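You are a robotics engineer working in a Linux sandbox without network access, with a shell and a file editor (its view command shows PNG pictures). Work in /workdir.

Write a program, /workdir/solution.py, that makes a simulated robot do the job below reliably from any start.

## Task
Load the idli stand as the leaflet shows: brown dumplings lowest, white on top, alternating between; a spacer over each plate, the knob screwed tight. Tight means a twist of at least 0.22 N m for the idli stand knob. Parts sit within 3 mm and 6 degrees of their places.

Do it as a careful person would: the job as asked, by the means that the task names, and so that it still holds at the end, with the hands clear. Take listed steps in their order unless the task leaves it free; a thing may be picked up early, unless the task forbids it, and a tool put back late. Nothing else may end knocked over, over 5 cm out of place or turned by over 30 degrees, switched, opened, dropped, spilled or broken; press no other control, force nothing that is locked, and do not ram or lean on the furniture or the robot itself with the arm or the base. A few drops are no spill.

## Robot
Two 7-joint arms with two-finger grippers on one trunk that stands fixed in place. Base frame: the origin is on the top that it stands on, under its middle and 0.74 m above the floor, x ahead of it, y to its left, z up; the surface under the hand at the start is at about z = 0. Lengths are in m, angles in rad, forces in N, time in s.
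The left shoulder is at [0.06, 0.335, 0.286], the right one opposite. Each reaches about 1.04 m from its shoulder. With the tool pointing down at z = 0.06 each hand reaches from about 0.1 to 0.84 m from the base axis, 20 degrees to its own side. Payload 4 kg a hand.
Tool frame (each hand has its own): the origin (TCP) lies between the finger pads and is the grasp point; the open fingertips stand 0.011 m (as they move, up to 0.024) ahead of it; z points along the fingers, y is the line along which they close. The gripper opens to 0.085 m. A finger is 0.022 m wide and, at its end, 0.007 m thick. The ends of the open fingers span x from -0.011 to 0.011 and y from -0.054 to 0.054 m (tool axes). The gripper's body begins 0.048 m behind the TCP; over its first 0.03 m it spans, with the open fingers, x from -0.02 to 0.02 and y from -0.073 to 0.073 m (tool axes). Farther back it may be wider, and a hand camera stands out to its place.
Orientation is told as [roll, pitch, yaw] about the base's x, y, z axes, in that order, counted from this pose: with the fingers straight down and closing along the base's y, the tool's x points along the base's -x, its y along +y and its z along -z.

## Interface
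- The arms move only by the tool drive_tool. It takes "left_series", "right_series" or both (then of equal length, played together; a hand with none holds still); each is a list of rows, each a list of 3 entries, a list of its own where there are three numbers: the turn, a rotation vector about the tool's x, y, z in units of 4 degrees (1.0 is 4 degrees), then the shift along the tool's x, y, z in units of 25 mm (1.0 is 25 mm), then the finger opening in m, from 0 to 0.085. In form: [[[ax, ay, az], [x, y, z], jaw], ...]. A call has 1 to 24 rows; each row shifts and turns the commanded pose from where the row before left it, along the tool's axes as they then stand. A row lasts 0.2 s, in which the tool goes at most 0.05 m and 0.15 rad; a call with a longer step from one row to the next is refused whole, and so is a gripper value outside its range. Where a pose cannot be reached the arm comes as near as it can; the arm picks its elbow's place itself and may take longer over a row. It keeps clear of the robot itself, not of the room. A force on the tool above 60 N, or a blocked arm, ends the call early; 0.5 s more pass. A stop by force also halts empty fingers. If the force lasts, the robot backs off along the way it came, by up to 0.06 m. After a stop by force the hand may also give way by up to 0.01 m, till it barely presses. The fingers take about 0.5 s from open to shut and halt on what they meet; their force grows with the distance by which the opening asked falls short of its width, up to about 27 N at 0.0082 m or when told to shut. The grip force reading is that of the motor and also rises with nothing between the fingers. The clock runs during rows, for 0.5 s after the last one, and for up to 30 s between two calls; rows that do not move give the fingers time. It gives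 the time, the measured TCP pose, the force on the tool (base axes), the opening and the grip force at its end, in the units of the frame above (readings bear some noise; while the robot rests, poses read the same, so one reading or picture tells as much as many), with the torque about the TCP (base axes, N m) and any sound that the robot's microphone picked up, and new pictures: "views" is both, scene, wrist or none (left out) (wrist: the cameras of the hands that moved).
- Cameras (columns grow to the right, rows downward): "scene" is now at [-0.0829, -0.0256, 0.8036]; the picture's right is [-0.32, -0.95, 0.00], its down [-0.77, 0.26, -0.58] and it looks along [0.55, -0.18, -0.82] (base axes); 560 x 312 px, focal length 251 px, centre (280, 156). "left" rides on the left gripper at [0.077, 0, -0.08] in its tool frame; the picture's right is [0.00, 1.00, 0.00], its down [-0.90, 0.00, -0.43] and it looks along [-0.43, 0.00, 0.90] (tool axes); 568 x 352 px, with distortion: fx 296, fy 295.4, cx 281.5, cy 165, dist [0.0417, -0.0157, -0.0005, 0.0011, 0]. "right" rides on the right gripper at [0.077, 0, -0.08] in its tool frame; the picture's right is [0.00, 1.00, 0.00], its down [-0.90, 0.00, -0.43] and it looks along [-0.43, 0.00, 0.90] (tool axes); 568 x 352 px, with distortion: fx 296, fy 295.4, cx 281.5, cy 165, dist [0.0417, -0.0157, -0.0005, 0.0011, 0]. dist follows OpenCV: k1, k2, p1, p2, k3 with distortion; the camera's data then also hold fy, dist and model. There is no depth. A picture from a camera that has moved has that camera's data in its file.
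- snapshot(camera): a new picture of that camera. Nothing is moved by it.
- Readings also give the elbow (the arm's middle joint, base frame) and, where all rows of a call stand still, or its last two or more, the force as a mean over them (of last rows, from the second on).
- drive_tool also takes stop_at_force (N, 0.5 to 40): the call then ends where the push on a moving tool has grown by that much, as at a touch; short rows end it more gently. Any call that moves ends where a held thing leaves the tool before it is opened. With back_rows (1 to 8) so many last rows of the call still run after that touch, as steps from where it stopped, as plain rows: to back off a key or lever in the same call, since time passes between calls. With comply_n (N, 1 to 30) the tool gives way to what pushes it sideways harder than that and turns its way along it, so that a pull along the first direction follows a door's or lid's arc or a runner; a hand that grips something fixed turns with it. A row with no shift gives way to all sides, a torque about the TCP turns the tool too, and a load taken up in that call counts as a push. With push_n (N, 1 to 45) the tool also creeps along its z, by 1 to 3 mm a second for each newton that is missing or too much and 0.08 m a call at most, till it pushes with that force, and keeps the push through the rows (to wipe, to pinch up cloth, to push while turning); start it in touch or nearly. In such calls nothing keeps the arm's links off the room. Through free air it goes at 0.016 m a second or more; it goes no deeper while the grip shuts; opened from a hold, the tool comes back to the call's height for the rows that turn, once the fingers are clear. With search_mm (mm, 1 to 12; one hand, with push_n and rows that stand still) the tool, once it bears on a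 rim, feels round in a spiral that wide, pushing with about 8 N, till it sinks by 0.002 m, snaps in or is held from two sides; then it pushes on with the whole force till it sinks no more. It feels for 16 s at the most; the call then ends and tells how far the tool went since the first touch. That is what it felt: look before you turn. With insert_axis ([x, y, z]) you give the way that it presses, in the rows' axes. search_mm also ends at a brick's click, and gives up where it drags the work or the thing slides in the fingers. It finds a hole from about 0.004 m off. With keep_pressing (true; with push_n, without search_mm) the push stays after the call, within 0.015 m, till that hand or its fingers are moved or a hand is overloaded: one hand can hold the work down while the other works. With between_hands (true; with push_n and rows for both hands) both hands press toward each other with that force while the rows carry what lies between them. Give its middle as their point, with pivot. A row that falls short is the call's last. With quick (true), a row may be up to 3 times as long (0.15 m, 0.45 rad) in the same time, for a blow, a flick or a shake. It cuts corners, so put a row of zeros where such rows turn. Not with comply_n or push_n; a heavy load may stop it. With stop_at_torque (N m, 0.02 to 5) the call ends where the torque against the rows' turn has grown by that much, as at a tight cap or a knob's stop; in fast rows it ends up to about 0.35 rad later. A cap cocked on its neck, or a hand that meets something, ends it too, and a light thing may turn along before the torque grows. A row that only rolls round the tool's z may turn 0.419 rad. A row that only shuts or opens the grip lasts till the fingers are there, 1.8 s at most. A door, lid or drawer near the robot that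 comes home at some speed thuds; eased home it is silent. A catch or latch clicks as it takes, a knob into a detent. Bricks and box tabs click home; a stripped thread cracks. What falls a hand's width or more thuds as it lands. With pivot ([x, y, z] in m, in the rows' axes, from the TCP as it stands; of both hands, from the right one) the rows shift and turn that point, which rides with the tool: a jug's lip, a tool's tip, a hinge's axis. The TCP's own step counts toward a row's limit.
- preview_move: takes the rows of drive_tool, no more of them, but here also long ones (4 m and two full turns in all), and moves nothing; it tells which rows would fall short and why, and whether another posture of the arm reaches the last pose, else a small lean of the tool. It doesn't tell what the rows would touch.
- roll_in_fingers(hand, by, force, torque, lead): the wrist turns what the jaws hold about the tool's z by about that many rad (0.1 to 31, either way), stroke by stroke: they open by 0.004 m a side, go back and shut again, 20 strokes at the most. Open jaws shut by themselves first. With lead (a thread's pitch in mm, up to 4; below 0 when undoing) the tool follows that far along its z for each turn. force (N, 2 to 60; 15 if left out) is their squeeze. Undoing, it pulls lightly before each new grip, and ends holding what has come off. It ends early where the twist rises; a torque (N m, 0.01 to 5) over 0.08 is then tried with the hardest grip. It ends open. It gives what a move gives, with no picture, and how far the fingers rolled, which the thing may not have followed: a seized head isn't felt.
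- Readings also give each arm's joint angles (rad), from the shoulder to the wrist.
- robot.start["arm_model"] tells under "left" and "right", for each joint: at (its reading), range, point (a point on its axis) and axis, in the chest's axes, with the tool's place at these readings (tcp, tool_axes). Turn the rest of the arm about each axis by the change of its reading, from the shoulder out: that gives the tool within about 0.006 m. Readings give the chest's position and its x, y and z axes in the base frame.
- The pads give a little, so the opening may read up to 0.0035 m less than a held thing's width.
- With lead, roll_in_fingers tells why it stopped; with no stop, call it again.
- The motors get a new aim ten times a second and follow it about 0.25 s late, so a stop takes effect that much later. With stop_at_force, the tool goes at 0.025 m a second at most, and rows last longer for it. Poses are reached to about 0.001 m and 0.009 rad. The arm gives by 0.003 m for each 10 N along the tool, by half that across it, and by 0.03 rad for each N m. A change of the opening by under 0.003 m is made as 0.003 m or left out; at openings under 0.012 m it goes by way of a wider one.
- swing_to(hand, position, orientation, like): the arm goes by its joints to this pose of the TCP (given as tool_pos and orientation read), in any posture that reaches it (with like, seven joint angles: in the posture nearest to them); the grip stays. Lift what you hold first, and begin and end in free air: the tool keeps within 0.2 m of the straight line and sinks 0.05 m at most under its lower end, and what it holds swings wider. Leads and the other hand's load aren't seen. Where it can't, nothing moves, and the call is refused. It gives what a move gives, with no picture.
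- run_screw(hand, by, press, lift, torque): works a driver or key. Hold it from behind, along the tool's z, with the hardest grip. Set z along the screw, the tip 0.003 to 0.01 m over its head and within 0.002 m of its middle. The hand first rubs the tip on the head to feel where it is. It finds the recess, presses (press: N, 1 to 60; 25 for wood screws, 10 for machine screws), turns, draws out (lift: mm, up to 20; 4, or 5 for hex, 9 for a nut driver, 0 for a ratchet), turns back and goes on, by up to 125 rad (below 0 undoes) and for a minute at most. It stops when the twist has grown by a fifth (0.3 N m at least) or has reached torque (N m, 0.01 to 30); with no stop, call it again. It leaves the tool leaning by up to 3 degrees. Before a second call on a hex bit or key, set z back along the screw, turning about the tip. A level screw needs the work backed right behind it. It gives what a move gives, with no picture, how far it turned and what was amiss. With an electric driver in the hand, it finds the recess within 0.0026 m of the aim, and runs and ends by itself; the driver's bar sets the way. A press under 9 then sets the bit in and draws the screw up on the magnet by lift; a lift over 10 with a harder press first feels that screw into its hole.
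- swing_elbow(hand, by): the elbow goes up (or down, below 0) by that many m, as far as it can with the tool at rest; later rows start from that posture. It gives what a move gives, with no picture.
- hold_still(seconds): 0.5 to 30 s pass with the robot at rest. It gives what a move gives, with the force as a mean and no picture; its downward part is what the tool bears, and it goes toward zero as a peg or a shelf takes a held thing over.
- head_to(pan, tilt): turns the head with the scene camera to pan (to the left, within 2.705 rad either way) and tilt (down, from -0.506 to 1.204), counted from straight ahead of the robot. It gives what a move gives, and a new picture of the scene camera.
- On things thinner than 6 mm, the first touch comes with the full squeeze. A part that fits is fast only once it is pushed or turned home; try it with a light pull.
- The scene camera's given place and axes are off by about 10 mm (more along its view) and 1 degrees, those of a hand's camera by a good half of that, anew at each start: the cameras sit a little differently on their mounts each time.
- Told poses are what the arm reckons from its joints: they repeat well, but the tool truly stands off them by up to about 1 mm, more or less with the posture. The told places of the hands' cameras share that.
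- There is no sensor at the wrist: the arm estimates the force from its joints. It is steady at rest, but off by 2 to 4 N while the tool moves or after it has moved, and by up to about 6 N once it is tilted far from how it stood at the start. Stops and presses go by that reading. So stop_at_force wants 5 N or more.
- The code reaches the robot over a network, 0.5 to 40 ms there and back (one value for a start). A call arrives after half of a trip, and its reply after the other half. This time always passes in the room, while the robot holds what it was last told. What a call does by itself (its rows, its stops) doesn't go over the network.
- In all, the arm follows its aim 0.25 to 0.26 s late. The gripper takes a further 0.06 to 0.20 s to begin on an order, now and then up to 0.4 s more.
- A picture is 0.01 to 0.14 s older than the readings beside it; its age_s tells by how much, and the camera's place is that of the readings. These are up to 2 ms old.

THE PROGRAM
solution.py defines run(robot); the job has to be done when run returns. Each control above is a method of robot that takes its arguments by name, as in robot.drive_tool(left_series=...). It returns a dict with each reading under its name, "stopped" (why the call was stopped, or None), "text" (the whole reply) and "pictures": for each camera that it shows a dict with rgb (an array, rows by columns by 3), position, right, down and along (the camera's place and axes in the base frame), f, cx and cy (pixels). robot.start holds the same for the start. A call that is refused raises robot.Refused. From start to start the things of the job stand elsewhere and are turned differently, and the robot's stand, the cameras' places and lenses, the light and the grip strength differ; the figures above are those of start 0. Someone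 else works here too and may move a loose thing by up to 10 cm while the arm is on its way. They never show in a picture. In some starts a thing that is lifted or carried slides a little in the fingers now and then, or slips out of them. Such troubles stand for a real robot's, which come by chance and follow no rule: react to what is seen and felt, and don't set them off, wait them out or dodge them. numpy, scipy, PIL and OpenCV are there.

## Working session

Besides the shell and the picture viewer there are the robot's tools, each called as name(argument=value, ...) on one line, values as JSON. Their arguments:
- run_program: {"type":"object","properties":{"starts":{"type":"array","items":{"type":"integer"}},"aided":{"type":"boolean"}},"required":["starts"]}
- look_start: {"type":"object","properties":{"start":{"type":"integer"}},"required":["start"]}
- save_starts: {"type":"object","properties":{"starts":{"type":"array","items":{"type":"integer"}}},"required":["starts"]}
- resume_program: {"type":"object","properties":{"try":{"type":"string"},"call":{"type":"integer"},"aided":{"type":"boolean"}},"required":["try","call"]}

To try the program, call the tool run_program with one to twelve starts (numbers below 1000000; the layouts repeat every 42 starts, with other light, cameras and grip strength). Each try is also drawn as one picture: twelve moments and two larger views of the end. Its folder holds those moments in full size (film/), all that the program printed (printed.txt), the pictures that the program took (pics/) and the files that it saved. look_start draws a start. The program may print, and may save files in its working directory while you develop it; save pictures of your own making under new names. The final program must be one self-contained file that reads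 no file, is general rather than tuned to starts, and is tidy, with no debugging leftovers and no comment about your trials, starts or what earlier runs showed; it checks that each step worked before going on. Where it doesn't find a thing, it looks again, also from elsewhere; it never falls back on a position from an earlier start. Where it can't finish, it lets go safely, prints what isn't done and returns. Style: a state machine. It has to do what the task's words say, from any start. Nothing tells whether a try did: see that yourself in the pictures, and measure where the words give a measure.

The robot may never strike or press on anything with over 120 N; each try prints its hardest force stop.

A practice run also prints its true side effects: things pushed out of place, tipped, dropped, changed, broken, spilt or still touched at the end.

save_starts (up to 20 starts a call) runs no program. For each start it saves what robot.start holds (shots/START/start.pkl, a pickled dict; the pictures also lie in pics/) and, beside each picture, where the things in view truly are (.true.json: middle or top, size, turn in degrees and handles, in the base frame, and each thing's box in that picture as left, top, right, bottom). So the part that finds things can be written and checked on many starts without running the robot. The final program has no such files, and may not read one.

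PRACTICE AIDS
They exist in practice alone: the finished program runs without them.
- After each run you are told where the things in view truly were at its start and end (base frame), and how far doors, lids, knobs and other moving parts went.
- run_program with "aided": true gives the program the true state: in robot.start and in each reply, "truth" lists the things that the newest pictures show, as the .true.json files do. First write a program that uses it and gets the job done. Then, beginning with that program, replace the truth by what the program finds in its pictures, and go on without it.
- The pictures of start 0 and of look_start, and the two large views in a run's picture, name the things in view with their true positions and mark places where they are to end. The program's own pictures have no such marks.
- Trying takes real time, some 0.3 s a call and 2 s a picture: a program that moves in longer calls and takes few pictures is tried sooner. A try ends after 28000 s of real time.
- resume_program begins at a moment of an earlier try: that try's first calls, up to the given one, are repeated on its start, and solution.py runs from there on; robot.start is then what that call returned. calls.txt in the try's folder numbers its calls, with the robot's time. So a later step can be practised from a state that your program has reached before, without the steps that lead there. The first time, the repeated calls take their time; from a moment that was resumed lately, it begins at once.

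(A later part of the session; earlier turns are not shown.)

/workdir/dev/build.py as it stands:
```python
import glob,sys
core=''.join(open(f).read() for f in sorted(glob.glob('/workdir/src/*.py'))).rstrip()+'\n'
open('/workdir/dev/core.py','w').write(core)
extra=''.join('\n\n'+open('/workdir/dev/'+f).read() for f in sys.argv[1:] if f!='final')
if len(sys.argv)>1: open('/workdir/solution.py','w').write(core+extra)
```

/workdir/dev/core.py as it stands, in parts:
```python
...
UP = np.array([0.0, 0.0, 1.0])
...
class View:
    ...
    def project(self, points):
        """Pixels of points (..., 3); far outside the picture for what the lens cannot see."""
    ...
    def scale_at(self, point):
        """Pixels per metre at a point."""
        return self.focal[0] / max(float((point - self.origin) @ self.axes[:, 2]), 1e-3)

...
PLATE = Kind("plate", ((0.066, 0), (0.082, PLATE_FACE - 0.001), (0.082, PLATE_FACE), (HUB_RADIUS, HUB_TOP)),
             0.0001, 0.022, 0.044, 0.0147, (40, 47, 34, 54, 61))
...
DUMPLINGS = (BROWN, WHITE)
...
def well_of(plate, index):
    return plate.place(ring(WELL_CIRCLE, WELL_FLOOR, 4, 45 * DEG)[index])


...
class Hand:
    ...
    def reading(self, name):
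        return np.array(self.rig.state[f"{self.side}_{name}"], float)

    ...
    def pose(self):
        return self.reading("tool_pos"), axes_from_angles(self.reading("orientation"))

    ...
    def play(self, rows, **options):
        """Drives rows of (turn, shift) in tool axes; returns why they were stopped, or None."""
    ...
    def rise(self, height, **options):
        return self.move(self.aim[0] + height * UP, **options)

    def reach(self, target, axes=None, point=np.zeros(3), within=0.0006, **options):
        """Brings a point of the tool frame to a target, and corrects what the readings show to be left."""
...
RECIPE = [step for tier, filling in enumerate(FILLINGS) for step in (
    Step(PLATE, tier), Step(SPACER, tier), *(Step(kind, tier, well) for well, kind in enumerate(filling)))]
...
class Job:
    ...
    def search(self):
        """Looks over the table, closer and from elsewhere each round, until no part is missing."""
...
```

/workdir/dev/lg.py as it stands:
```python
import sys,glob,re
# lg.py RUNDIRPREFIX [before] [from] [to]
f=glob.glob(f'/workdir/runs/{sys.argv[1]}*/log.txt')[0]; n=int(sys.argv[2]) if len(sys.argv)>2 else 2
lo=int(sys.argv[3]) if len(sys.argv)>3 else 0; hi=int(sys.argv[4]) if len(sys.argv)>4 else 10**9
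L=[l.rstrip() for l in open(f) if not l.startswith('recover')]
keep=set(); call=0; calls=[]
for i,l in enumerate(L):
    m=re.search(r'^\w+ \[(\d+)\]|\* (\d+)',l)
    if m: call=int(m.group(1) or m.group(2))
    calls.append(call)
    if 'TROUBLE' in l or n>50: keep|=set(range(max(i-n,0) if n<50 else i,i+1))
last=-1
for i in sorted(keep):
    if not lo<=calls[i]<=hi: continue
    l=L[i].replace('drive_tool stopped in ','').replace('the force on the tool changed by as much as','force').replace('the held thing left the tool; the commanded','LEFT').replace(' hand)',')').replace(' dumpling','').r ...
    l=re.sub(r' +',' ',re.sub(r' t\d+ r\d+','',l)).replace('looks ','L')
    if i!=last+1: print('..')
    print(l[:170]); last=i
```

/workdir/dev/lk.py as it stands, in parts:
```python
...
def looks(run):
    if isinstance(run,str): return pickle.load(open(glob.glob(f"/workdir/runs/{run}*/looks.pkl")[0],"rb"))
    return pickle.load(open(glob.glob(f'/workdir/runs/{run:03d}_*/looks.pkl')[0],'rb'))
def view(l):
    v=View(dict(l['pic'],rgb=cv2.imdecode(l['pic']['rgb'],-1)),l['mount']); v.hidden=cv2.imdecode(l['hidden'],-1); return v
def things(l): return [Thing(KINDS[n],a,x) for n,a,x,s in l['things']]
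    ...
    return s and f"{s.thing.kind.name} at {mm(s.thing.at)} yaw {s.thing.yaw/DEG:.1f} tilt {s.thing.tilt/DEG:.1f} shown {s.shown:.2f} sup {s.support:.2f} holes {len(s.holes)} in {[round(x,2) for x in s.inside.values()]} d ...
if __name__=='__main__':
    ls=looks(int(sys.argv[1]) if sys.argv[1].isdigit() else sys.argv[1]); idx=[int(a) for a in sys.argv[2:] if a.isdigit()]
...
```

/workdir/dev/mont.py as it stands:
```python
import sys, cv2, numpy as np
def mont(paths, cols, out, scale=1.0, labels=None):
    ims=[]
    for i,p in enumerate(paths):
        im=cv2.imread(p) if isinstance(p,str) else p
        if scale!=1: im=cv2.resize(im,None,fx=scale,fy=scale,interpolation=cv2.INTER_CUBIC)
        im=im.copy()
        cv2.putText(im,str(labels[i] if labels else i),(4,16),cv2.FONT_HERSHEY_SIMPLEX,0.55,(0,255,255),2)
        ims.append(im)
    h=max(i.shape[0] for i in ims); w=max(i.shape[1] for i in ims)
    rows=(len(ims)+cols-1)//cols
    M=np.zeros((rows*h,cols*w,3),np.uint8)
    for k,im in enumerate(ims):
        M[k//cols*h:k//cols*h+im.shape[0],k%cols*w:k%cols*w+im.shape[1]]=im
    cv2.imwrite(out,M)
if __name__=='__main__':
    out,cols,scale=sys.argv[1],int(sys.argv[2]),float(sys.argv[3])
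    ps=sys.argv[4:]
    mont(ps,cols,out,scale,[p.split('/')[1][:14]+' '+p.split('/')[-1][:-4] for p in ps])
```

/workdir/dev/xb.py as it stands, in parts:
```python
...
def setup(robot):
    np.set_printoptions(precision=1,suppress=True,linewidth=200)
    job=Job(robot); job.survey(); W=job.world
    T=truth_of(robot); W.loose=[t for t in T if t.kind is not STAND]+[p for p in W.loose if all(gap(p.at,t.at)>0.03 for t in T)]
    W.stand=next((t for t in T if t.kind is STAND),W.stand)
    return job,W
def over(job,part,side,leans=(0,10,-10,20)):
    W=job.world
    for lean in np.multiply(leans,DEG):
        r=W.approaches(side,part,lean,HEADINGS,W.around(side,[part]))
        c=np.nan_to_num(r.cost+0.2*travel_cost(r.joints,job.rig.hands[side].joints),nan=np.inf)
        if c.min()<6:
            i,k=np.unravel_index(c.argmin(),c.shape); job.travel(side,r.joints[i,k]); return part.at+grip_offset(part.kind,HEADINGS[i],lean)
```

```bash
cd /workdir; python3 dev/lg.py 029_start3 99 45 90; echo; python3 dev/lg.py 029_start3 99 555 660 | cut -c1-130; grep -c . runs/029_start3*/calls.txt; sed -n 48,75p runs/029_start3*/calls.txt | cut -c1-200
```

```text
..
 * 51 row 5 (right): force [281.1 191.2 190.4] F [-1.1, -1.5, 1.1] Tz -0.01 w 0.0219 33.4
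 * 52 row 2 (right): force [281.2 190.9 190.4] F [-1.4, -1.7, 1.8] Tz 0.0 w 0.0219 33.9
 * 56 row 2 (right): force [280.8 191.2 190.6] F [-2.2, -1.1, 1.5] Tz 0.04 w 0.0219 33.7
 * 60 row 2 (right): force [280.8 191.5 190.4] F [-3.2, -1.1, 1.6] Tz -0.06 w 0.0219 33.5
 * 64 row 2 (right): force [281.1 191.4 190.5] F [-1.0, -1.3, 1.0] Tz 0.04 w 0.0219 34.0
 * 68 row 2 (right): force [280.8 191.4 190.5] F [-1.9, -2.7, 0.5] Tz -0.12 w 0.0219 33.1
 * 72 row 2 (right): force [280.8 191.4 190.4] F [-2.5, -3.3, 0.4] Tz -0.2 w 0.0219 34.0
thread [49] L16-15 TROUBLE the plate does not go down the rod []
 load 16 True before [ 0.2 0.4 -0.3] yaw-0.3 tilt0/1 after [ 0.3 0.3 -0.4] yaw-0.2 tilt1/1 w 0.0219 33.8
 load 18 True before [ 0.7 0.6 -0.7] yaw0.4 after [ 0.9 0.5 -0.3] yaw0.5 w 0.0219 33.5
carry [77] L17-18 top err [ 1.3 -0. 0. ] 
 * 86 row 22 (right): force [280.2 191.2 60.8] F [-1.7, -3.1, 0.6] Tz -0.06 w 0.0219 33.9
thread [83] L19-18 plate/spacer [279.9 190.8 226.8]
check [89] L19-19 goal-truth [ 1.1 0.5 -0. ] yaw0.5 top [ 1.1 0.5 -0. ] yaw0.5 
choose [90] L20-19 #1 spacer right lean 40 cost 1.7 from [137. 168.5 0. ] to [272.1 196.5 48. ] -> PICK
 part err [39. 84.7 0. ] 
pick [90] L20-20 TROUBLE the fingers did not shut on the spacer []

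..
carry [557] L114-115 top err [ 1. -0. 0.] yaw0.0 
 * 566 row 5 (left): force w [277.9 200.2 191.6] F [2.3, 0.7, 0.8] Tz 0.08 w 0.0219 33.9
 * 567 row 2 (left): force w [278. 200.4 191.7] F [2.5, 1.3, 0.7] Tz 0.11 w 0.0219 33.9
 * 571 row 2 (left): force w [278. 199.8 191.6] F [1.9, 2.2, -0.4] Tz 0.19 w 0.0219 33.9
 * 575 row 2 (left): force w [277.9 200.1 191.5] F [2.2, 1.8, -0.5] Tz 0.09 w 0.0219 33.5
 * 579 row 2 (left): force w [278. 200.3 191.5] F [3.4, 1.2, -0.6] Tz -0.15 w 0.0219 33.8
 * 583 row 2 (left): force w [277.9 200.1 191.4] F [3.0, 0.8, 0.4] Tz -0.27 w 0.0219 33.8
 * 587 row 2 (left): force w [277.9 200.3 191.4] F [3.3, 2.1, -0.1] Tz -0.23 w 0.0219 34.1
thread [564] L116-115 TROUBLE the plate does not go down the rod []
 load 116 True before [ 0.8 0.4 -0.2] yaw0.3 after [ 0.9 0.6 -0.3] yaw0.5 w 0.0219 34.0
 load 118 True before [ 0.5 0.4 -0.5] yaw0.1 tilt1/1 after [ 0.4 0.3 -0.3] yaw0.1 tilt1/1 w 0.0219 33.8
carry [592] L117-118 top err [ 1. -0. 0.] yaw0.0 
 * 600 row 5 (left): force w [278.1 200.4 191.6] F [1.9, 1.3, -0.8] Tz -0.11 w 0.0219 33.8
 * 601 row 2 (left): force w [278.1 200.5 191.7] F [2.2, 1.7, -0.5] Tz -0.14 w 0.0219 34.2
 * 605 row 2 (left): force w [278.3 200.4 191.5] F [2.6, 2.5, -0.8] Tz -0.1 w 0.0219 33.5
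 * 609 row 2 (left): force w [278.2 200.4 191.3] F [2.9, 3.0, -0.5] Tz -0.13 w 0.0219 34.0
 * 613 row 2 (left): force w [278.2 200.3 191.2] F [2.9, 3.6, 1.0] Tz -0.09 w 0.0219 34.0
 * 617 row 3 (left): force w [278.3 200.4 191.4] F [3.1, 3.6, 1.0] Tz -0.04 w 0.0219 33.6
 * 621 row 3 (left): force w [278.3 200.6 191.5] F [2.8, 2.7, 1.0] Tz -0.01 w 0.0219 34.1
thread [598] L119-118 TROUBLE the plate does not go down the rod []
 load 119 True before [-0.2 0.4 -0.7] yaw0.1 after [-0.2 0.6 -0.5] yaw0.1 w 0.0219 34.2
put_back [626] L120-119
 * 631 row 10 (left): force [398.1 645.8 39.9] F [0.7, 1.5, 0.0] Tz 0.05 w 0.0219 33.9
choose [635] L121-120 #12 plate left lean 40 cost 0.7 from [404.5 643. -0. ] to [273. 196. 110.] -> AIM
aim [635] L121-121 top err [ 0.7 -0.1 0. ] yaw0.0 
 part err [ 0.4 1. -0. ] yaw0.3 
 hold 0.0216 34.2
 load 124 True before [-0.1 -0. -0.2] yaw0.0 after [-0.3 0.7 -0.6] yaw0.1 w 0.0213 34.2
carry [645] L123-124 top err [ 0.7 -0.1 0. ] yaw0.0 
 * 652 row 5 (left): force w [278.6 198.6 191.8] F [1.5, 3.7, 1.3] Tz 0.21 w 0.0213 33.5
 * 653 row 2 (left): force w [278.7 198.7 191.8] F [1.9, 3.7, 1.6] Tz 0.18 w 0.0213 33.7
 * 657 row 3 (left): force w [278.6 198.7 191. ] F [2.6, 1.9, -0.9] Tz -0.06 w 0.0213 33.6
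 * 660 row 7 (left): force w [278.7 198.8 150. ] F [2.0, 2.6, 0.5] Tz 0.02 w 0.0213 33.8
thread [650] L125-124 plate/spacer [279.5 198.4 228.3]
902
48 99.3 s swing_to
49 99.3 s snapshot
50 100.3 s drive_tool
51 102.2 s drive_tool
52 103.3 s drive_tool
53 104.6 s drive_tool
54 105.3 s drive_tool
55 106.2 s drive_tool
56 107.3 s drive_tool
57 108.7 s drive_tool
58 109.4 s drive_tool
59 110.3 s drive_tool
60 111.4 s drive_tool
61 112.8 s drive_tool
62 113.5 s drive_tool
63 114.4 s drive_tool
64 115.5 s drive_tool
65 116.8 s drive_tool
66 117.6 s drive_tool
67 118.3 s drive_tool
68 119.4 s drive_tool
69 120.8 s drive_tool
70 121.5 s drive_tool
71 122.4 s drive_tool
72 123.5 s drive_tool
73 124.8 s drive_tool
74 125.5 s drive_tool
75 126.4 s drive_tool
```

```bash
cd /workdir; python3 dev/lg.py 029_start6 1 | cut -c1-150 | head -170
```

```text
survey [0] L0-1 table [292. 197.3 0. ] 269 leaflet [624.5 157.3 0. ] tray [321.5 -92.6 0. ] 82
search [11] L2-9 TROUBLE no free way for the right arm []
choose [30] L10-9
search [30] L10-21 TROUBLE no free way for the right arm []
..
 load 37 True before [-0. -0.3 0.3] after [-1. 0.3 -2.1] w 0.0221 35.2
carry [110] L37-37 TROUBLE the stand is not where it was []
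..
 load 39 True before [-1. 0.9 -2.6] after [-0.7 0.6 -2.6] w 0.0221 34.7
carry [115] L39-39 TROUBLE the stand is not where it was []
..
 * 165 row 2 (right): force [315.8 163.8 179.7] F [0.3, -0.7, 2.2] Tz 0.13 w 0.0221 34.5
thread [137] L44-43 TROUBLE the spacer does not go down the rod []
..
 * 195 row 2 (right): force [315.8 164.7 179.6] F [-0.2, -1.5, 1.2] Tz 0.04 w 0.0221 35.0
thread [172] L46-45 TROUBLE the spacer does not go down the rod []
..
 part err [67.3 67.4 0. ] 
pick [207] L48-48 TROUBLE the fingers did not shut on the spacer []
choose [217] L49-48 #1 spacer right lean 40 cost 1.9 from [ 98.3 208.4 0. ] to [311.6 169.6 48. ] -> PICK
pick [217] L49-49 TROUBLE the spacer is not where it was []
..
 load 56 True before [-0.8 -0.1 -0.3] after [-1.3 -0.1 -2. ] w 0.0213 34.8
carry [243] L56-56 TROUBLE the stand is not where it was []
..
 load 58 True before [-1.3 -0. -2.2] after [-1.1 0. -2.4] w 0.0213 35.1
carry [248] L58-58 TROUBLE the stand is not where it was []
..
 load 62 True before [-0.4 0. 0.1] after [-1.2 -0.1 -1.8] w 0.0221 34.6
carry [272] L62-62 TROUBLE the stand is not where it was []
..
 load 64 True before [-1.8 0.3 -2.5] after [-1.8 0.7 -2.7] w 0.0221 35.0
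carry [277] L64-64 TROUBLE the stand is not where it was []
..
carry [317] L71-71 top err [-1.1 -0. -0. ] yaw0.2 
check [325] L72-72 TROUBLE brown of tier 1 has to be set right []
choose [329] L73-72 #2 brown right lean 10 cost 3.8 from [337.2 202.4 24. ] to [342.9 203.8 24. ] -> PICK
pick [329] L73-73 TROUBLE the brown is not where it was []
..
 * 351 row 3 (right): LEFT [343.4 203.7 65.2] F [-0.5, -0.8, 2.8] Tz 0.06 w 0.0328 2.9
set_down [348] L76-75 TROUBLE the brown slipped [('plate', [312.0, 170.0, 23.0], 3), ('brown', [347.0, 205.0, 50.5], 8), ('spacer', [312.0, 170.0, 49.
..
 load 77 False before [ -5.1 -1.2 -24. ] tilt0/8 after [ -5.1 -1.2 -24. ] tilt0/8 w 0.0328 1.9
carry [353] L77-77 TROUBLE the brown does not sit in the fingers as it did [('brown', [347.0, 204.0, 210.5], 8)]
..
 * 377 row 1 (right): LEFT [343.9 202.2 75.7] F [-0.3, 1.6, 1.2] Tz 0.04 w 0.0335 1.3
set_down [375] L82-81 TROUBLE the brown slipped [('plate', [312.0, 169.0, 22.0], 3), ('brown', [343.0, 202.0, 21.5], 3), ('brown', [344.0, 203.0, 53.5
..
 * 438 row 6 (right): LEFT [345.1 136.7 76.6] F [-0.1, 0.0, 1.8] Tz 0.1 w 0.0328 0.0
set_down [437] L93-92 TROUBLE the brown slipped [('brown', [279.0, 202.0, 20.5], 135)]
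..
 load 94 False before [ -1. 3.7 160.6] after [ -1. 3.7 160.6] w 0.0328 0.1
carry [440] L94-94 TROUBLE the brown does not sit in the fingers as it did [('brown', [279.0, 202.0, 20.5], 135)]
 load 95 False before [ -1. 3.7 160.6] after [ -1. 3.7 160.6] w 0.0328 0.1
check [446] L96-96 TROUBLE brown of tier 1 has to be set right [('brown', [279.0, 202.0, 20.5], 135)]
..
 * 478 row 4 (right): LEFT [420.4 373.8 96.1] F [1.3, -2.0, -0.2] Tz 0.15 w 0.0 28.1
pick [469] L101-101 TROUBLE the plate slipped [('brown', [280.0, 203.0, 20.5], 135)]
..
 * 495 row 5 (right): LEFT [423.2 374.8 102.2] F [-1.5, -0.4, 1.2] Tz -0.23 w 0.0 28.4
pick [486] L105-105 TROUBLE the plate slipped [('brown', [280.0, 203.0, 20.5], 135)]
..
 * 533 row 6 (right): LEFT [ 37.8 139.3 104.3] F [-1.3, -1.4, -0.9] Tz -0.19 w 0.0 27.1
pick [526] L113-113 TROUBLE the spacer slipped [('brown', [280.0, 203.0, 20.5], 135)]
..
choose [609] L131-130 #10 brown left lean 20 cost 3.4 from [ 245.8 -183.3 4. ] to [310.4 123.4 68. ] -> CALIBRATE
calibrate [609] L131-132 TROUBLE the plate to measure the camera by is not where it was [('brown', [280.0, 203.0, 20.5], 135)]
..
 * 650 row 4 (left): LEFT p [ 246. -184.6 87.9] F [-0.6, -0.2, -0.6] Tz -0.13 w 0.0335 0.1
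pick [638] L141-141 TROUBLE the brown slipped [('brown', [280.0, 203.0, 20.5], 135)]
..
choose [676] L147-146 #11 white right lean 10 cost 3.0 from [435.8 18.3 4. ] to [357.8 169.2 68. ] -> PICK
pick [676] L147-147 TROUBLE the white is not where it was [('brown', [280.0, 203.0, 20.5], 135)]
..
 * 692 row 2 (right): LEFT [268. -50.1 64.2] F [-1.1, 0.3, -0.3] Tz -0.21 w 0.0328 0.2
pick [683] L148-148 TROUBLE the white slipped [('brown', [280.0, 203.0, 20.5], 135)]
..
 load 160 True before [-1.7 0.5 0.4] after [-1.3 -0.4 0.5] w 0.0221 34.8
carry [764] L160-160 TROUBLE the stand is not where it was [('brown', [280.0, 203.0, 20.5], 135)]
..
 load 162 True before [-0.8 -0.4 -0. ] after [-0.6 -0.3 -0. ] w 0.0221 35.3
carry [768] L162-162 TROUBLE the stand is not where it was [('brown', [280.0, 203.0, 20.5], 135)]
..
 * 853 row 2 (left): LEFT p [ 314.9 -195.7 67.4] F [-0.5, -0.7, 0.5] Tz -0.15 w 0.0328 0.1
pick [843] L174-174 TROUBLE the white slipped [('brown', [280.0, 203.0, 20.5], 135)]
..
 hold 0.0351 35.1
screw [908] L186-185 TROUBLE the right hand did not get there (it fell short) [('brown', [280.0, 205.0, 20.5], 135)]
```

```bash
cd /workdir; cat > dev/th.py <<'E'
import sys,glob,re
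for f in sorted(glob.glob(f'/workdir/runs/{sys.argv[1]}*/log.txt')):
    print(f.split('/')[-2]); z=[]; kind=''
    for l in open(f):
        if l.startswith('choose') and '#' in l: kind=l.split('#')[1].split()[1]
        if l.startswith('carry'): z=[]
        m=re.search(r'\* \d+ drive_tool.*?\[ *(-?[\d.]+) +(-?[\d.]+) +(-?[\d.]+) *\] F',l)
        if m: z.append(round(float(m.group(3))))
        if l.startswith('thread'): print('  ',kind,z,'TROUBLE' if 'TROUBLE' in l else '')
E
python3 dev/th.py 029; python3 dev/th.py 028; cat dev/x3.py | head -60
```

```text
029_start1
029_start2
   plate [62] 
   spacer [76] 
   plate [105] 
   spacer [120] 
   plate [191, 191, 150] 
   spacer [180, 164] 
029_start3
   plate [190, 190, 191, 190, 190, 190, 190] TROUBLE
   plate [61] 
   spacer [180, 179, 76] 
   plate [192, 190, 106] 
   spacer [120] 
   plate [192, 192, 192, 192, 192, 191, 191] TROUBLE
   plate [192, 192, 192, 191, 191, 191, 192] TROUBLE
   plate [192, 192, 191, 150] 
   spacer [165] 
029_start6
   plate [61] 
   spacer [191, 180, 180, 180, 180, 180, 180, 180] TROUBLE
   spacer [180, 180, 180, 180, 180, 180, 180] TROUBLE
   spacer [77] 
   plate [192, 192, 106] 
   spacer [180, 121] 
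   plate [191, 191, 191, 191, 150] 
   spacer [182, 181, 166] 
028_start4
   plate [191, 190, 61] 
   spacer [] 
   plate [112] 
   spacer [119] 
def run(robot):
    np.set_printoptions(precision=2,suppress=True,linewidth=200)
    log=open('log.txt','w',buffering=1)
    job=Job(robot); h=job.rig.hands['right']; h.opening=0.0
    p0,R0=h.pose
    def rep(tag): print(tag,'base',(h.pose[0]-p0)*1e3,'tool',(h.pose[0]-p0)@R0*1e3,'rot',rotation_vector(h.pose[1]@R0.T)/DEG,file=log)
    print(p0,R0,file=log)
    Z=np.zeros(3)
    for k in range(3): h.play([(Z,Z)]); rep('zero')
    for k in range(10): h.play([(Z,np.array([0.0003,0,0])@R0)]); rep('x+0.3')
    for k in range(8): h.play([(Z,np.array([0,0.0003,0]))]); rep('ty+0.3')
    for k in range(8): h.play([(Z,np.array([0,0,0.004])@R0)]); rep('z+4')
    for k in range(8): h.play([(Z,np.array([0,0,-0.004])@R0)],stop_at_force=6); rep('z-4 sf')
    for k in range(8): h.play([(np.array([0,0.2*DEG,0]),Z)]); rep('ry0.2')
```

```bash
cd /workdir; python3 dev/build.py w.py >/dev/null; cat dev/core.py | head -20; python3 dev/lg.py 029_start3 99 135 200 | cut -c1-150; python3 dev/lk.py 029_start3 29 30 31 32 33 34
```

```text
"""Loads the idli stand: three plates, a spacer and four dumplings on each, then the knob.

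Layers, from the bottom up: geometry, arm model, obstacles, cameras and detectors, motion,
and the state machine (class Job) that works through the leaflet's steps.
Lengths are in metres and angles in radians, in the robot's base frame unless noted.
"""
from dataclasses import dataclass, field
from enum import Enum
from itertools import chain

import cv2
import numpy as np
from scipy import ndimage
from scipy.optimize import least_squares
from scipy.sparse.csgraph import dijkstra
from scipy.spatial import cKDTree
from scipy.spatial.transform import Rotation

SIDES = ("left", "right")
UP = np.array([0.0, 0.0, 1.0])
..
carry [145] L29-29 top err [ 0. 1.3 -0. ] yaw0.6 
check [156] L30-30 TROUBLE brown of tier 1 has to be set right []
choose [160] L31-30 #2 brown right lean 10 cost 3.9 from [293.8 231.3 24. ] to [299. 233.3 24. ] -> PICK
pick [160] L31-31 TROUBLE the way down to the brown has to be planned anew []
choose [166] L32-31 #2 brown right lean 10 cost 4.0 from [292.8 230.3 24. ] to [300.1 232.5 24. ] -> PICK
 part err [-7.2 -2.1 -0.5] 
 hold 0.0336 1.3
 load 33 True before [-7.5 0.5 0.3] after [-7.6 2. 1.7] w 0.0336 0.9
carry [175] L33-33 top err [ 0.5 0. -0. ] yaw0.6 
 * 180 row 3 (right): LEFT [300.9 231. 61.3] F [-1.6, -2.5, -0.5] Tz 0.06 w 0.0336 0.7
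set_down [177] L34-33 TROUBLE the brown slipped []
 load 34 False before [-8.2 1.4 1.6] tilt0/2 after [-8.2 1.4 1.6] tilt0/2 w 0.0336 0.7
check [184] L35-35 TROUBLE brown of tier 1 has to be set right []
choose [188] L36-35 #2 brown right lean 10 cost 3.6 from [306.6 230.5 24. ] to [303.6 228.9 24. ] -> PICK
 part err [ 5.7 1.5 -0.5] 
 hold 0.0324 16.6
 * 197 row 2 (right): LEFT [312.4 230.9 83.7] F [0.2, -1.2, 1.8] Tz -0.27 w 0.0327 0.0
pick [188] L36-36 TROUBLE the brown slipped []
 load 37 False before [ 7.5 -1.9 22.4] after [ 7.5 -1.9 22.4] w 0.0327 0.0
```

View /workdir/dev/m1.png

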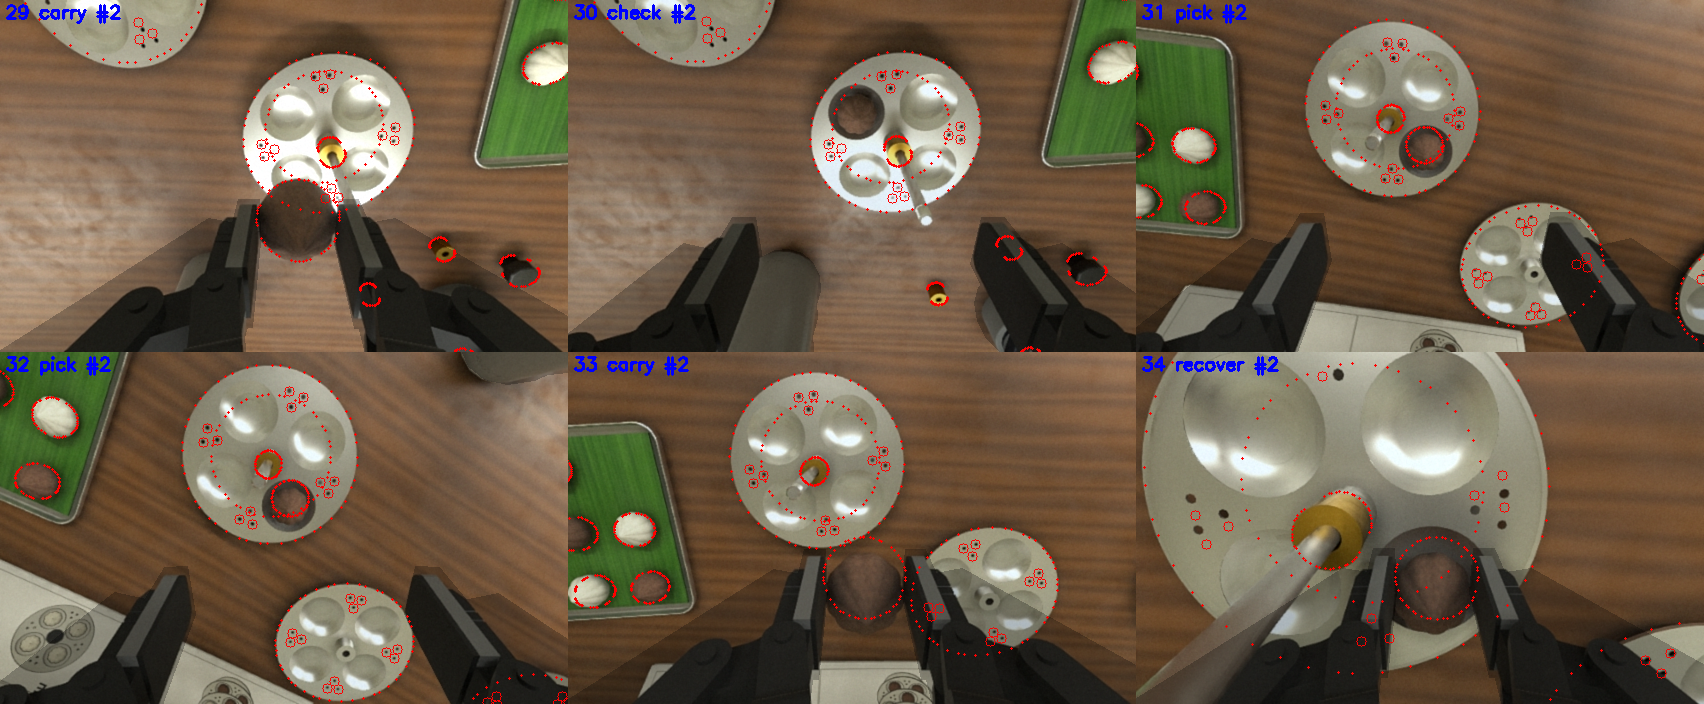

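```bash
cd /workdir/dev; cat > z1.py <<'E'
from lk import *
def crop(l,p,half=0.04,n=260):
    v=view(l); c=v.project(p); s=v.scale_at(p)*half
    M=np.array([[n/2/s,0,n/2-c[0]*n/2/s],[0,n/2/s,n/2-c[1]*n/2/s]])
    return cv2.warpAffine(v.rgb,M,(n,n),flags=cv2.INTER_CUBIC)
if __name__=='__main__':
  ims=[]
  for run in ('029_start2','029_start3','029_start6'):
    ls=looks(run); row=[]
    for i,l in enumerate(ls):
        if l['state']=='check' and l['done']<18 and RECIPE[l['done']].kind in DUMPLINGS:
            T=things(l); top=[t for t,x in zip(T,l['things']) if x[3] and t.kind is PLATE][-1]
            im=crop(l,well_of(top,RECIPE[l['done']].well)+0.012*UP,n=140)
            cv2.putText(im,f"{i}#{l['done']}",(2,12),0,0.45,(0,0,255),1); row.append(im)
    row=(row+[np.zeros_like(row[0])]*24)[:24]
    ims+=[np.hstack(row[:12]),np.hstack(row[12:])]
  cv2.imwrite('m1.png',np.vstack(ims)[...,::-1])
E
python3 z1.py
```

```text
(no output)
```

View /workdir/dev/m1.png

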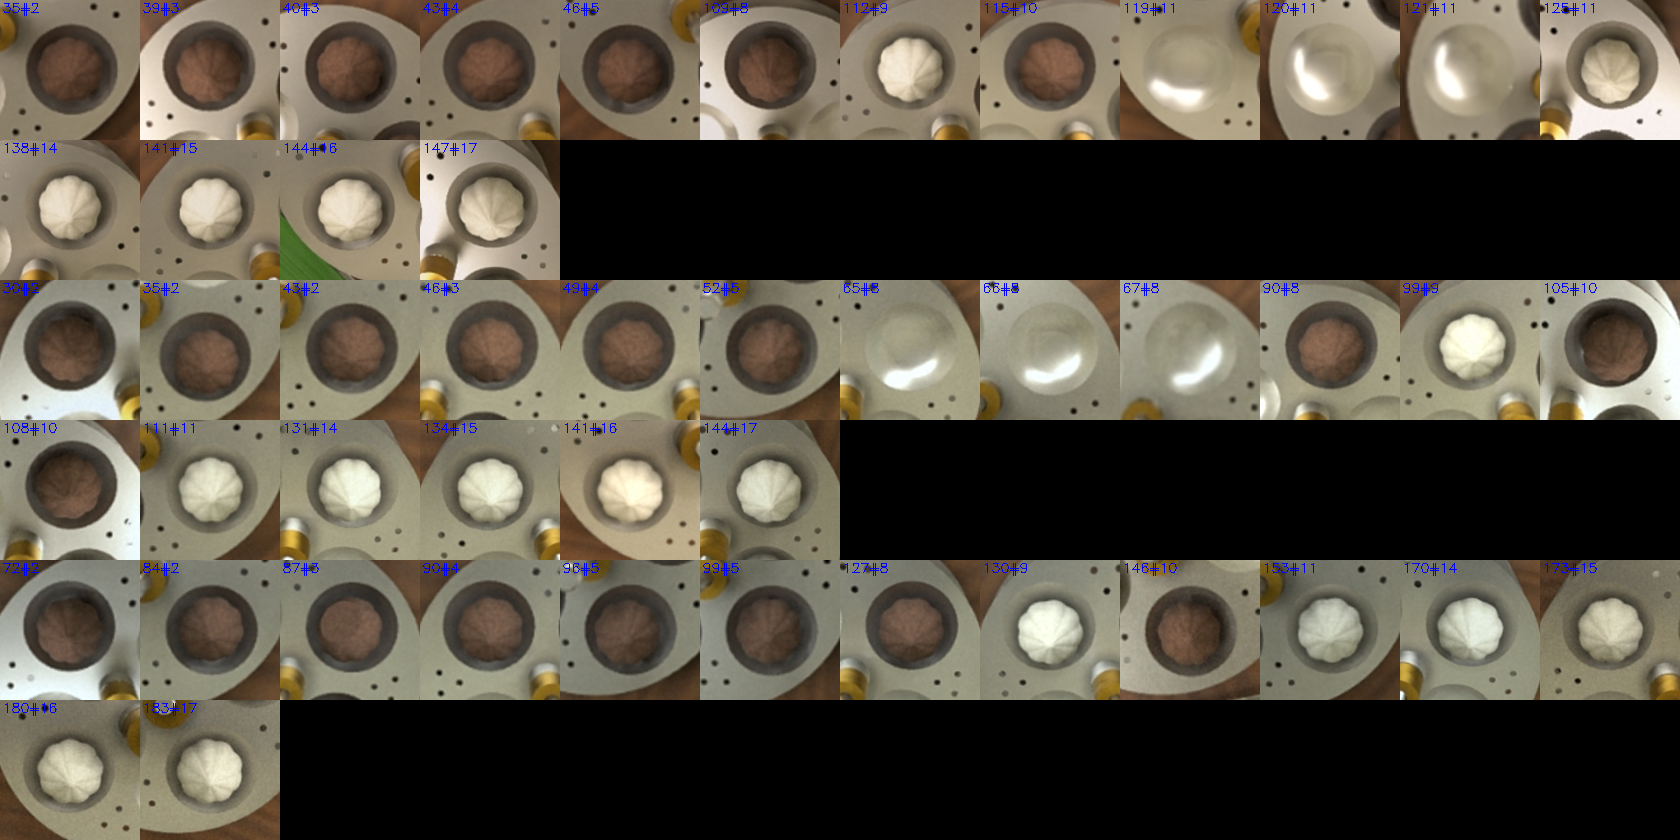

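```bash
cd /workdir; python3 dev/lg.py 029_start3 99 415 460 | cut -c1-140;  python3 dev/lg.py 029_start3 99 715 760 | cut -c1-140; python3 dev/lg.py 029_start3 99 815 910 | cut -c1-170; python3 dev/lg.py 029_start6 99 895 1000 | cut -c1-170; python3 dev/lg.py 029_start2 99 700 1000 | tail -12| cut -c1-170
```

```text
..
check [421] L90-90 goal-truth [ 0.3 0.4 -0.5] top [ 0.4 -0.4 0. ] yaw0.2 
choose [422] L91-90 #9 white right lean 0 cost 2.3 from [339. 0.2 4. ] to [226.6 191.4 68. ] -> PICK
 part err [ 0. 0.3 -0.5] 
 hold 0.0324 7.5
 * 431 row 2 (right): LEFT [338.7 -0.1 62. ] F [-2.0, -1.5, -0.5] Tz -0.11 w 0.0333 0.0
pick [422] L91-91 TROUBLE the white slipped []
 load 92 False before [-0.2 -0.4 21.9] after [-0.2 -0.4 21.9] w 0.0333 0.0
choose [435] L93-92 #9 white right lean 10 cost 2.6 from [275.5 -71.5 4. ] to [226.6 191.4 68. ] -> PICK
 part err [ 0.9 -0.2 -0.5] 
 * 445 row 2 (right): LEFT [276.8 -71.6 41. ] F [0.7, -1.8, 1.3] Tz -0.07 w 0.0339 4.9
 hold 0.0339 4.9
 * 446 drive_tool ['heard: thud'] [276.5 -71.6 131.6] F [-0.4, -2.5, -1.3] Tz -0.03 w 0.0351 0.1
 swing off 447 [ 49.3 -263. -93.2] [1.16, 0.63, -0.0, 1.25, -0.18, 1.28, 1.69] [0.511, 0.456, -0.389, 1.976, 0.105, 0.888, 2.545] t: 716.6
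left_tool_pos: [0.1513, 0.5615, 0.3987]
left_orientation: [0.0, -0.012, -1.941]
left_ft_force: [1.6, 0.2, -1.4]
left_wrist_torque: [-0.23, 0.
 * 447 swing_to stopped (right): LEFT pose is n [276.7 -71.9 131.7] F [-0.5, -2.6, -1.2] Tz -0.03 w 0.0321 0.1
carry [446] L94-93 TROUBLE the right arm's swing was stopped (stopped (right): LEFT pose is now the measured one) []
 load 94 False before [-4.2 -2.1 90.2] after [-4.2 -2.1 90.2] w 0.0321 0.1
choose [451] L95-94 #9 white right lean 0 cost 2.3 from [339.6 0. 4. ] to [226.6 191.4 68. ] -> PICK
 part err [-0. 0.1 -0.5] 
 hold 0.0333 1.3
 load 96 True before [-0.5 -0.3 0.5] after [-0.2 -0.1 0.5] w 0.0333 1.6
carry [460] L96-96 top err [ 0.7 -0.5 0. ] yaw0.2 
..
check [720] L134-134 goal-truth [ 18. -33.9 43.5] top [ 1.2 -0.3 -0. ] yaw-0.3 
choose [721] L135-134 #16 white left lean 10 cost 3.0 from [ 351.8 -203.2 4. ] to [308.8 166.5 112. ] -> PICK
 part err [-67.3 -4.3 -0.5] 
 hold 0.0324 7.6
 * 733 row 2 (left): LEFT p [ 351.4 -202.2 61.5] F [1.3, 1.8, -0.9] Tz -0.29 w 0.0333 0.0
pick [721] L135-135 TROUBLE the white slipped []
 load 136 False before [-67.5 -4.4 20.4] after [-67.5 -4.4 20.4] w 0.0333 0.0
choose [737] L137-136 #16 white right lean 10 cost 3.0 from [ 419.6 -199.1 4. ] to [308.8 166.5 112. ] -> PICK
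 part err [ 0.4 -0.3 -0.5] 
 hold 0.0336 0.8
 * 748 row 3 (right): LEFT [ 420.3 -200.6 77.4] F [-2.4, -4.1, -1.6] Tz -0.15 w 0.0324 0.1
pick [737] L137-137 TROUBLE the white slipped []
 load 138 False before [ 1.9 0.4 36.2] after [ 1.9 0.4 36.2] w 0.0324 0.1
choose [752] L139-138 #16 white left lean 10 cost 2.9 from [ 351.7 -203.5 4. ] to [308.8 166.5 112. ] -> PICK
 part err [-66. -3.4 -0.5] 
 hold 0.0336 0.9
 load 140 True before [ -9.7 -32.5 119.7] after [-10.1 -31.9 119.3] w 0.0336 0.9
..
choose [815] L148-147 #18 knob left lean 0 cost 3.1 from [118.6 -86.1 0. ] to [272.5 195.4 154. ] -> PICK
 part err n/a
 hold 0.0357 33.5
 load 149 True before n/a after n/a w 0.0357 33.8
carry [825] L149-149 top err [ 1.1 0.1 -0. ] yaw-0.3 
 * 832 row 4 (left): force w [273.3 194.9 191.6] F [2.1, 0.9, 0.7] Tz -0.07 w 0.0357 33.9
 hold 0.0357 33.5
 hold 0.0357 33.6
 hold 0.0357 33.9
 hold 0.0357 33.9
 hold 0.0357 33.9
 hold 0.0357 32.8
 hold 0.0357 33.6
 hold 0.0357 33.6
 * 894 row 9 (left): the torque grew by the amount asked; the comm [274.4 196.9 188.9] F [-0.1, 0.7, 1.2] Tz 0.01 w 0.0357 33.7
screw [828] L150-149 TROUBLE the left hand did not get there (it fell short) []
check [900] L150-150 goal-truth n/a top [ 0.2 0.1 -0. ] yaw-0.3 
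choose [901] L151-150 #19 knob left lean 0 cost 3.1 from [120.3 -84.8 0. ] to [272.5 195.4 154. ] -> FINISH
finish [901] L151-150
..
choose [895] L184-183 #18 knob right lean 0 cost 2.0 from [185.9 126.6 0. ] to [312. 169.6 154. ] -> PICK
 part err n/a
 hold 0.0351 35.1
 load 185 True before n/a after n/a w 0.0351 34.8
carry [904] L185-185 top err [ 0. 0.5 -0. ] yaw-0.4 
 * 911 row 5 (right): force [312.4 170.4 192.2] F [0.3, -0.2, 1.6] Tz 0.05 w 0.0351 34.9
 hold 0.0356 34.4
 hold 0.0356 34.6
 hold 0.0356 34.6
 hold 0.0356 34.6
 hold 0.0351 35.1
screw [908] L186-185 TROUBLE the right hand did not get there (it fell short) [('brown', [280.0, 205.0, 20.5], 135)]
check [961] L186-186 goal-truth n/a top [ 0.1 -0.1 -0. ] yaw0.3 
choose [962] L187-186 #19 knob right lean 0 cost 2.0 from [186.2 128.6 0. ] to [312. 169.6 154. ] -> FINISH
finish [962] L187-186
..
carry [702] L153-153 top err [ 0. 1.6 -0. ] yaw0.2 
 * 710 row 5 (right): force [358.5 130.1 192.2] F [0.5, 1.8, 0.4] Tz 0.1 w 0.0356 35.7
 hold 0.0356 35.5
 hold 0.0356 35.4
 hold 0.0356 36.2
 hold 0.0356 35.8
 hold 0.0356 35.4
screw [705] L154-153 TROUBLE the right hand did not get there (it fell short) []
check [759] L154-154 goal-truth n/a top [ 0.4 1. -0. ] yaw-0.1 
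choose [760] L155-154 #19 knob right lean 0 cost 1.9 from [145.8 183.2 0. ] to [356.9 129.1 154. ] -> FINISH
finish [760] L155-154
```

```bash
cd /workdir; cat dev/x4.py; cat dev/ed.py; cat dev/build.py; grep -c LEFT runs/029_start*/log.txt; grep -h "hold 0.03[2-4]" runs/029_start*/log.txt | awk '{print $2,$3}' | sort | tr '\n' ';'
```

```text
def run(robot):
    log=open('log.txt','w',buffering=1); job,W=setup(robot)
    D=[p for p in W.loose if p.kind in DUMPLINGS]
    finals=[0.035,0.0345,0.034,0.0335,0.033,0.0325]
    for n,p in enumerate(D):
        side='left' if n>=6 else 'right'; f=finals[n%6]
        g=over(job,p,side)
        if g is None: continue
        h=job.hand; h.opening=0.048; h.reach(g+0.03*UP); h.reach(g,step=0.008)
        out=[]
        def st(o,rows=2):
            h.opening=o; s=h.play([(np.zeros(3),np.zeros(3))]*rows); out.append(f"{o*1e3:.1f}:{h.width*1e3:.1f}/{h.reading('grasp_force'):.1f}{'!' if s else ''}")
        st(f+0.007); st(f+0.0035); st(f); st(f); st(f,4)
        s=h.rise(0.015,step=0.005); out.append(f"up {h.width*1e3:.1f}/{h.reading('grasp_force'):.1f}{'!' if s else ''}")
        t=min((_thing(t) for t in robot.snapshot(camera=side)['truth'] if t['name'] in _KINDS),key=lambda t:gap(t.at,p.at)); out.append(f'z{t.at[2]*1e3:.0f}')
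        h.rise(-0.015,step=0.005)
        st(f+0.007); st(f+0.0035); st(f,5); st(0.048); h.rise(0.09)
        print(side[0],p.kind.name[0],mm(p.at[:2]),*out,file=log)
    for side in SIDES:
        h=job.rig.hands[side]; out=[]
        for o in (0.04,0.0365,0.033,0.04,0.0375,0.034): st(o,4)
        print(side,'empty',*out,file=log)
def sub(path, old, new):
    path='/workdir/src/'+path if '/' not in path else path
    s=open(path).read(); assert s.count(old)==1,(path,old,s.count(old)); open(path,'w').write(s.replace(old,new))
def between(path, first, last, new):
    path='/workdir/src/'+path if '/' not in path else path
    s=open(path).read(); assert s.count(first)==1,(first,s.count(first)); a=s.index(first); b=s.index(last,a) if last else len(s)
    open(path,'w').write(s[:a]+new+s[b:])
A,B,D,E,T,F,G,W,K,J='a_head.py b_arm.py d_view.py e_room.py f_things.py f_when_seen.py g_plan.py h_world.py k_rig.py m_job.py'.split()
import glob,sys
core=''.join(open(f).read() for f in sorted(glob.glob('/workdir/src/*.py'))).rstrip()+'\n'
open('/workdir/dev/core.py','w').write(core)
extra=''.join('\n\n'+open('/workdir/dev/'+f).read() for f in sys.argv[1:] if f!='final')
if len(sys.argv)>1: open('/workdir/solution.py','w').write(core+extra)
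runs/029_start1/log.txt:0
runs/029_start2/log.txt:0
runs/029_start3/log.txt:0
runs/029_start6/log.txt:0
0.032 1.2;0.032 2.2;0.032 2.4;0.032 7.1;0.0324 0.0;0.0324 0.4;0.0324 0.9;0.0324 1.4;0.0324 16.6;0.0324 2.7;0.0324 2.8;0.0324 2.8;0.0324 7.5;0.0324 7.6;0.0325 0.3;0.0325 1.3;0.0325 9.2;0.0327 1.0;0.0328 1.7;0.0328 1.8;0.0328 2.9;0.0333 1.0;0.0333 1.1;0.0333 1.2;0.0333 1.3;0.0333 1.3;0.0333 1.4;0.0333 1.5;0.0333 1.5;0.0335 1.0;0.0335 1.2;0.0335 1.3;0.0335 1.3;0.0335 1.4;0.0335 1.5;0.0335 2.0;0.0336 0.8;0.0336 0.8;0.0336 0.9;0.0336 1.3;0.0336 1.6;0.0336 1.6;0.0336 1.8;0.0337 1.3;0.0339 4.9;0.0341 1.4;0.0343 2.6;0.0343 4.2;0.0345 1.2;
```

```bash
cd /workdir; cat > dev/x5.py <<'E'
def run(robot):
    log=open('log.txt','w',buffering=1); job,W=setup(robot)
    D=[p for p in W.loose if p.kind in DUMPLINGS]
    for n,p in enumerate(D):
        side='left' if n>=8 else 'right'
        g=over(job,p,side,[(0,10,20),(10,20,0),(20,10,0)][n%3])
        if g is None: continue
        h=job.hand; h.opening=0.048; h.reach(g+0.03*UP); out=[]
        def st(o,rows=2,show=False):
            h.opening=o; s=h.play([(np.zeros(3),np.zeros(3))]*rows)
            if show or s: out.append(f"{h.width*1e3:.1f}/{h.reading('grasp_force'):.1f}{'!' if s else ''}")
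        for d in (0,0.002,0.004):
            h.reach(g-d*UP,step=0.008); out.append(f'| d{d*1e3:.0f}')
            for f in (0.0355,0.0345,0.0335):
                st(f+0.007); st(f+0.0035); st(f,4,True)
            st(0.044)
        h.rise(0.09)
        print(side[0],p.kind.name[0],round(np.degrees(np.arccos(-h.pose[1][2,2]))),*out,file=log)
E
python3 dev/build.py xb.py x5.py
```

```text
(no output)
```

run_program(starts=[7,8], aided=true)

```text
start 7: the program ran to its end; ended at 553 s after 469 calls; force stops 0; side effects: none; picture: runs/031_start7/film.png
truly, at the start (base frame, m): idli stand foot middle [0.357, 0.189, 0.081], turned -171.0 degrees; idli plate middle [0.225, 0.401, 0.013], turned -89.0 degrees; brass spacer middle [-0.005, 0.121, 0.009], turned 167.0 degrees; ragi dumpling middle [0.256, -0.007, 0.021], turned -84.0 degrees; ragi dumpling middle [0.331, -0.068, 0.021], turned -47.0 degrees; ragi dumpling middle [0.405, -0.129, 0.021], turned -10.0 degrees; ragi dumpling middle [0.276, -0.21, 0.021], turned 27.0 degrees; idli plate middle [0.42, 0.38, 0.013], turned -70.0 degrees; brass spacer middle [0.124, 0.107, 0.009], turned 66.0 degrees; ragi dumpling middle [0.392, 0.007, 0.021], turned 64.0 degrees; rice dumpling middle [0.263, -0.074, 0.021], turned 101.0 degrees; ragi dumpling middle [0.337, -0.135, 0.021], turned 138.0 degrees; rice dumpling middle [0.411, -0.197, 0.021], turned 175.0 degrees; idli plate middle [0.184, 0.666, 0.013], turned -101.0 degrees; brass spacer middle [0.173, 0.043, 0.009], turned 159.0 degrees; rice dumpling middle [0.324, 0.0, 0.021], turned -148.0 degrees
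truly, at the end (base frame, m): idli stand foot middle [0.357, 0.189, 0.081], turned -171.0 degrees; idli plate middle [0.225, 0.401, 0.013], turned -89.0 degrees; brass spacer middle [-0.005, 0.121, 0.009], turned 167.0 degrees; ragi dumpling middle [0.256, -0.007, 0.021], turned -84.0 degrees; ragi dumpling middle [0.331, -0.068, 0.021], turned -46.0 degrees; ragi dumpling middle [0.276, -0.21, 0.021], turned 26.0 degrees; idli plate middle [0.42, 0.38, 0.013], turned -70.0 degrees; brass spacer middle [0.124, 0.107, 0.009], turned 66.0 degrees; ragi dumpling middle [0.392, 0.007, 0.021], turned 65.0 degrees; rice dumpling middle [0.263, -0.074, 0.021], turned 101.0 degrees; ragi dumpling middle [0.337, -0.135, 0.021], turned 139.0 degrees; idli plate middle [0.184, 0.666, 0.013], turned -101.0 degrees; brass spacer middle [0.173, 0.043, 0.009], turned 159.0 degrees; rice dumpling middle [0.324, -0.001, 0.021], turned -148.0 degrees; rice dumpling middle [0.4, -0.065, 0.021], turned -107.0 degrees; rice dumpling middle [0.269, -0.143, 0.021], turned -75.0 degrees

start 8: the program ran to its end; ended at 564 s after 463 calls; force stops 0; side effects: none; picture: runs/031_start8/film.png
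truly, at the start (base frame, m): idli stand foot middle [0.308, 0.186, 0.081], turned 88.0 degrees; idli plate middle [0.214, 0.41, 0.013], turned -86.0 degrees; ragi dumpling middle [0.288, 0.01, 0.021], turned -92.0 degrees; ragi dumpling middle [0.354, -0.06, 0.021], turned -55.0 degrees; ragi dumpling middle [0.419, -0.131, 0.021], turned -18.0 degrees; ragi dumpling middle [0.281, -0.194, 0.021], turned 19.0 degrees; idli plate middle [0.421, 0.38, 0.013], turned -73.0 degrees; brass spacer middle [0.446, 0.106, 0.009], turned 88.0 degrees; ragi dumpling middle [0.424, 0.005, 0.021], turned 56.0 degrees; rice dumpling middle [0.286, -0.058, 0.021], turned 93.0 degrees; ragi dumpling middle [0.351, -0.128, 0.021], turned 130.0 degrees; rice dumpling middle [0.417, -0.199, 0.021], turned 167.0 degrees; idli plate middle [0.293, 0.678, 0.013], turned -156.0 degrees; rice dumpling middle [0.356, 0.008, 0.021], turned -156.0 degrees; rice dumpling middle [0.422, -0.063, 0.021], turned -119.0 degrees; rice dumpling middle [0.283, -0.126, 0.021], turned -82.0 degrees
truly, at the end (base frame, m): idli stand foot middle [0.308, 0.186, 0.081], turned 88.0 degrees; idli plate middle [0.214, 0.41, 0.013], turned -86.0 degrees; brass spacer middle [0.139, 0.208, 0.009], turned -124.0 degrees; ragi dumpling middle [0.288, 0.01, 0.021], turned -90.0 degrees; ragi dumpling middle [0.354, -0.06, 0.021], turned -56.0 degrees; ragi dumpling middle [0.281, -0.194, 0.021], turned 17.0 degrees; idli plate middle [0.421, 0.38, 0.013], turned -73.0 degrees; brass spacer middle [0.446, 0.106, 0.009], turned 88.0 degrees; ragi dumpling middle [0.424, 0.006, 0.021], turned 55.0 degrees; rice dumpling middle [0.286, -0.058, 0.021], turned 93.0 degrees; ragi dumpling middle [0.351, -0.128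, 0.021], turned 132.0 degrees; idli plate middle [0.293, 0.678, 0.013], turned -156.0 degrees; brass spacer middle [-0.014, 0.09, 0.009], turned 22.0 degrees; rice dumpling middle [0.356, 0.008, 0.021], turned -155.0 degrees; rice dumpling middle [0.418, -0.056, 0.021], turned -115.0 degrees; rice dumpling middle [0.283, -0.119, 0.021], turned -83.0 degrees
```

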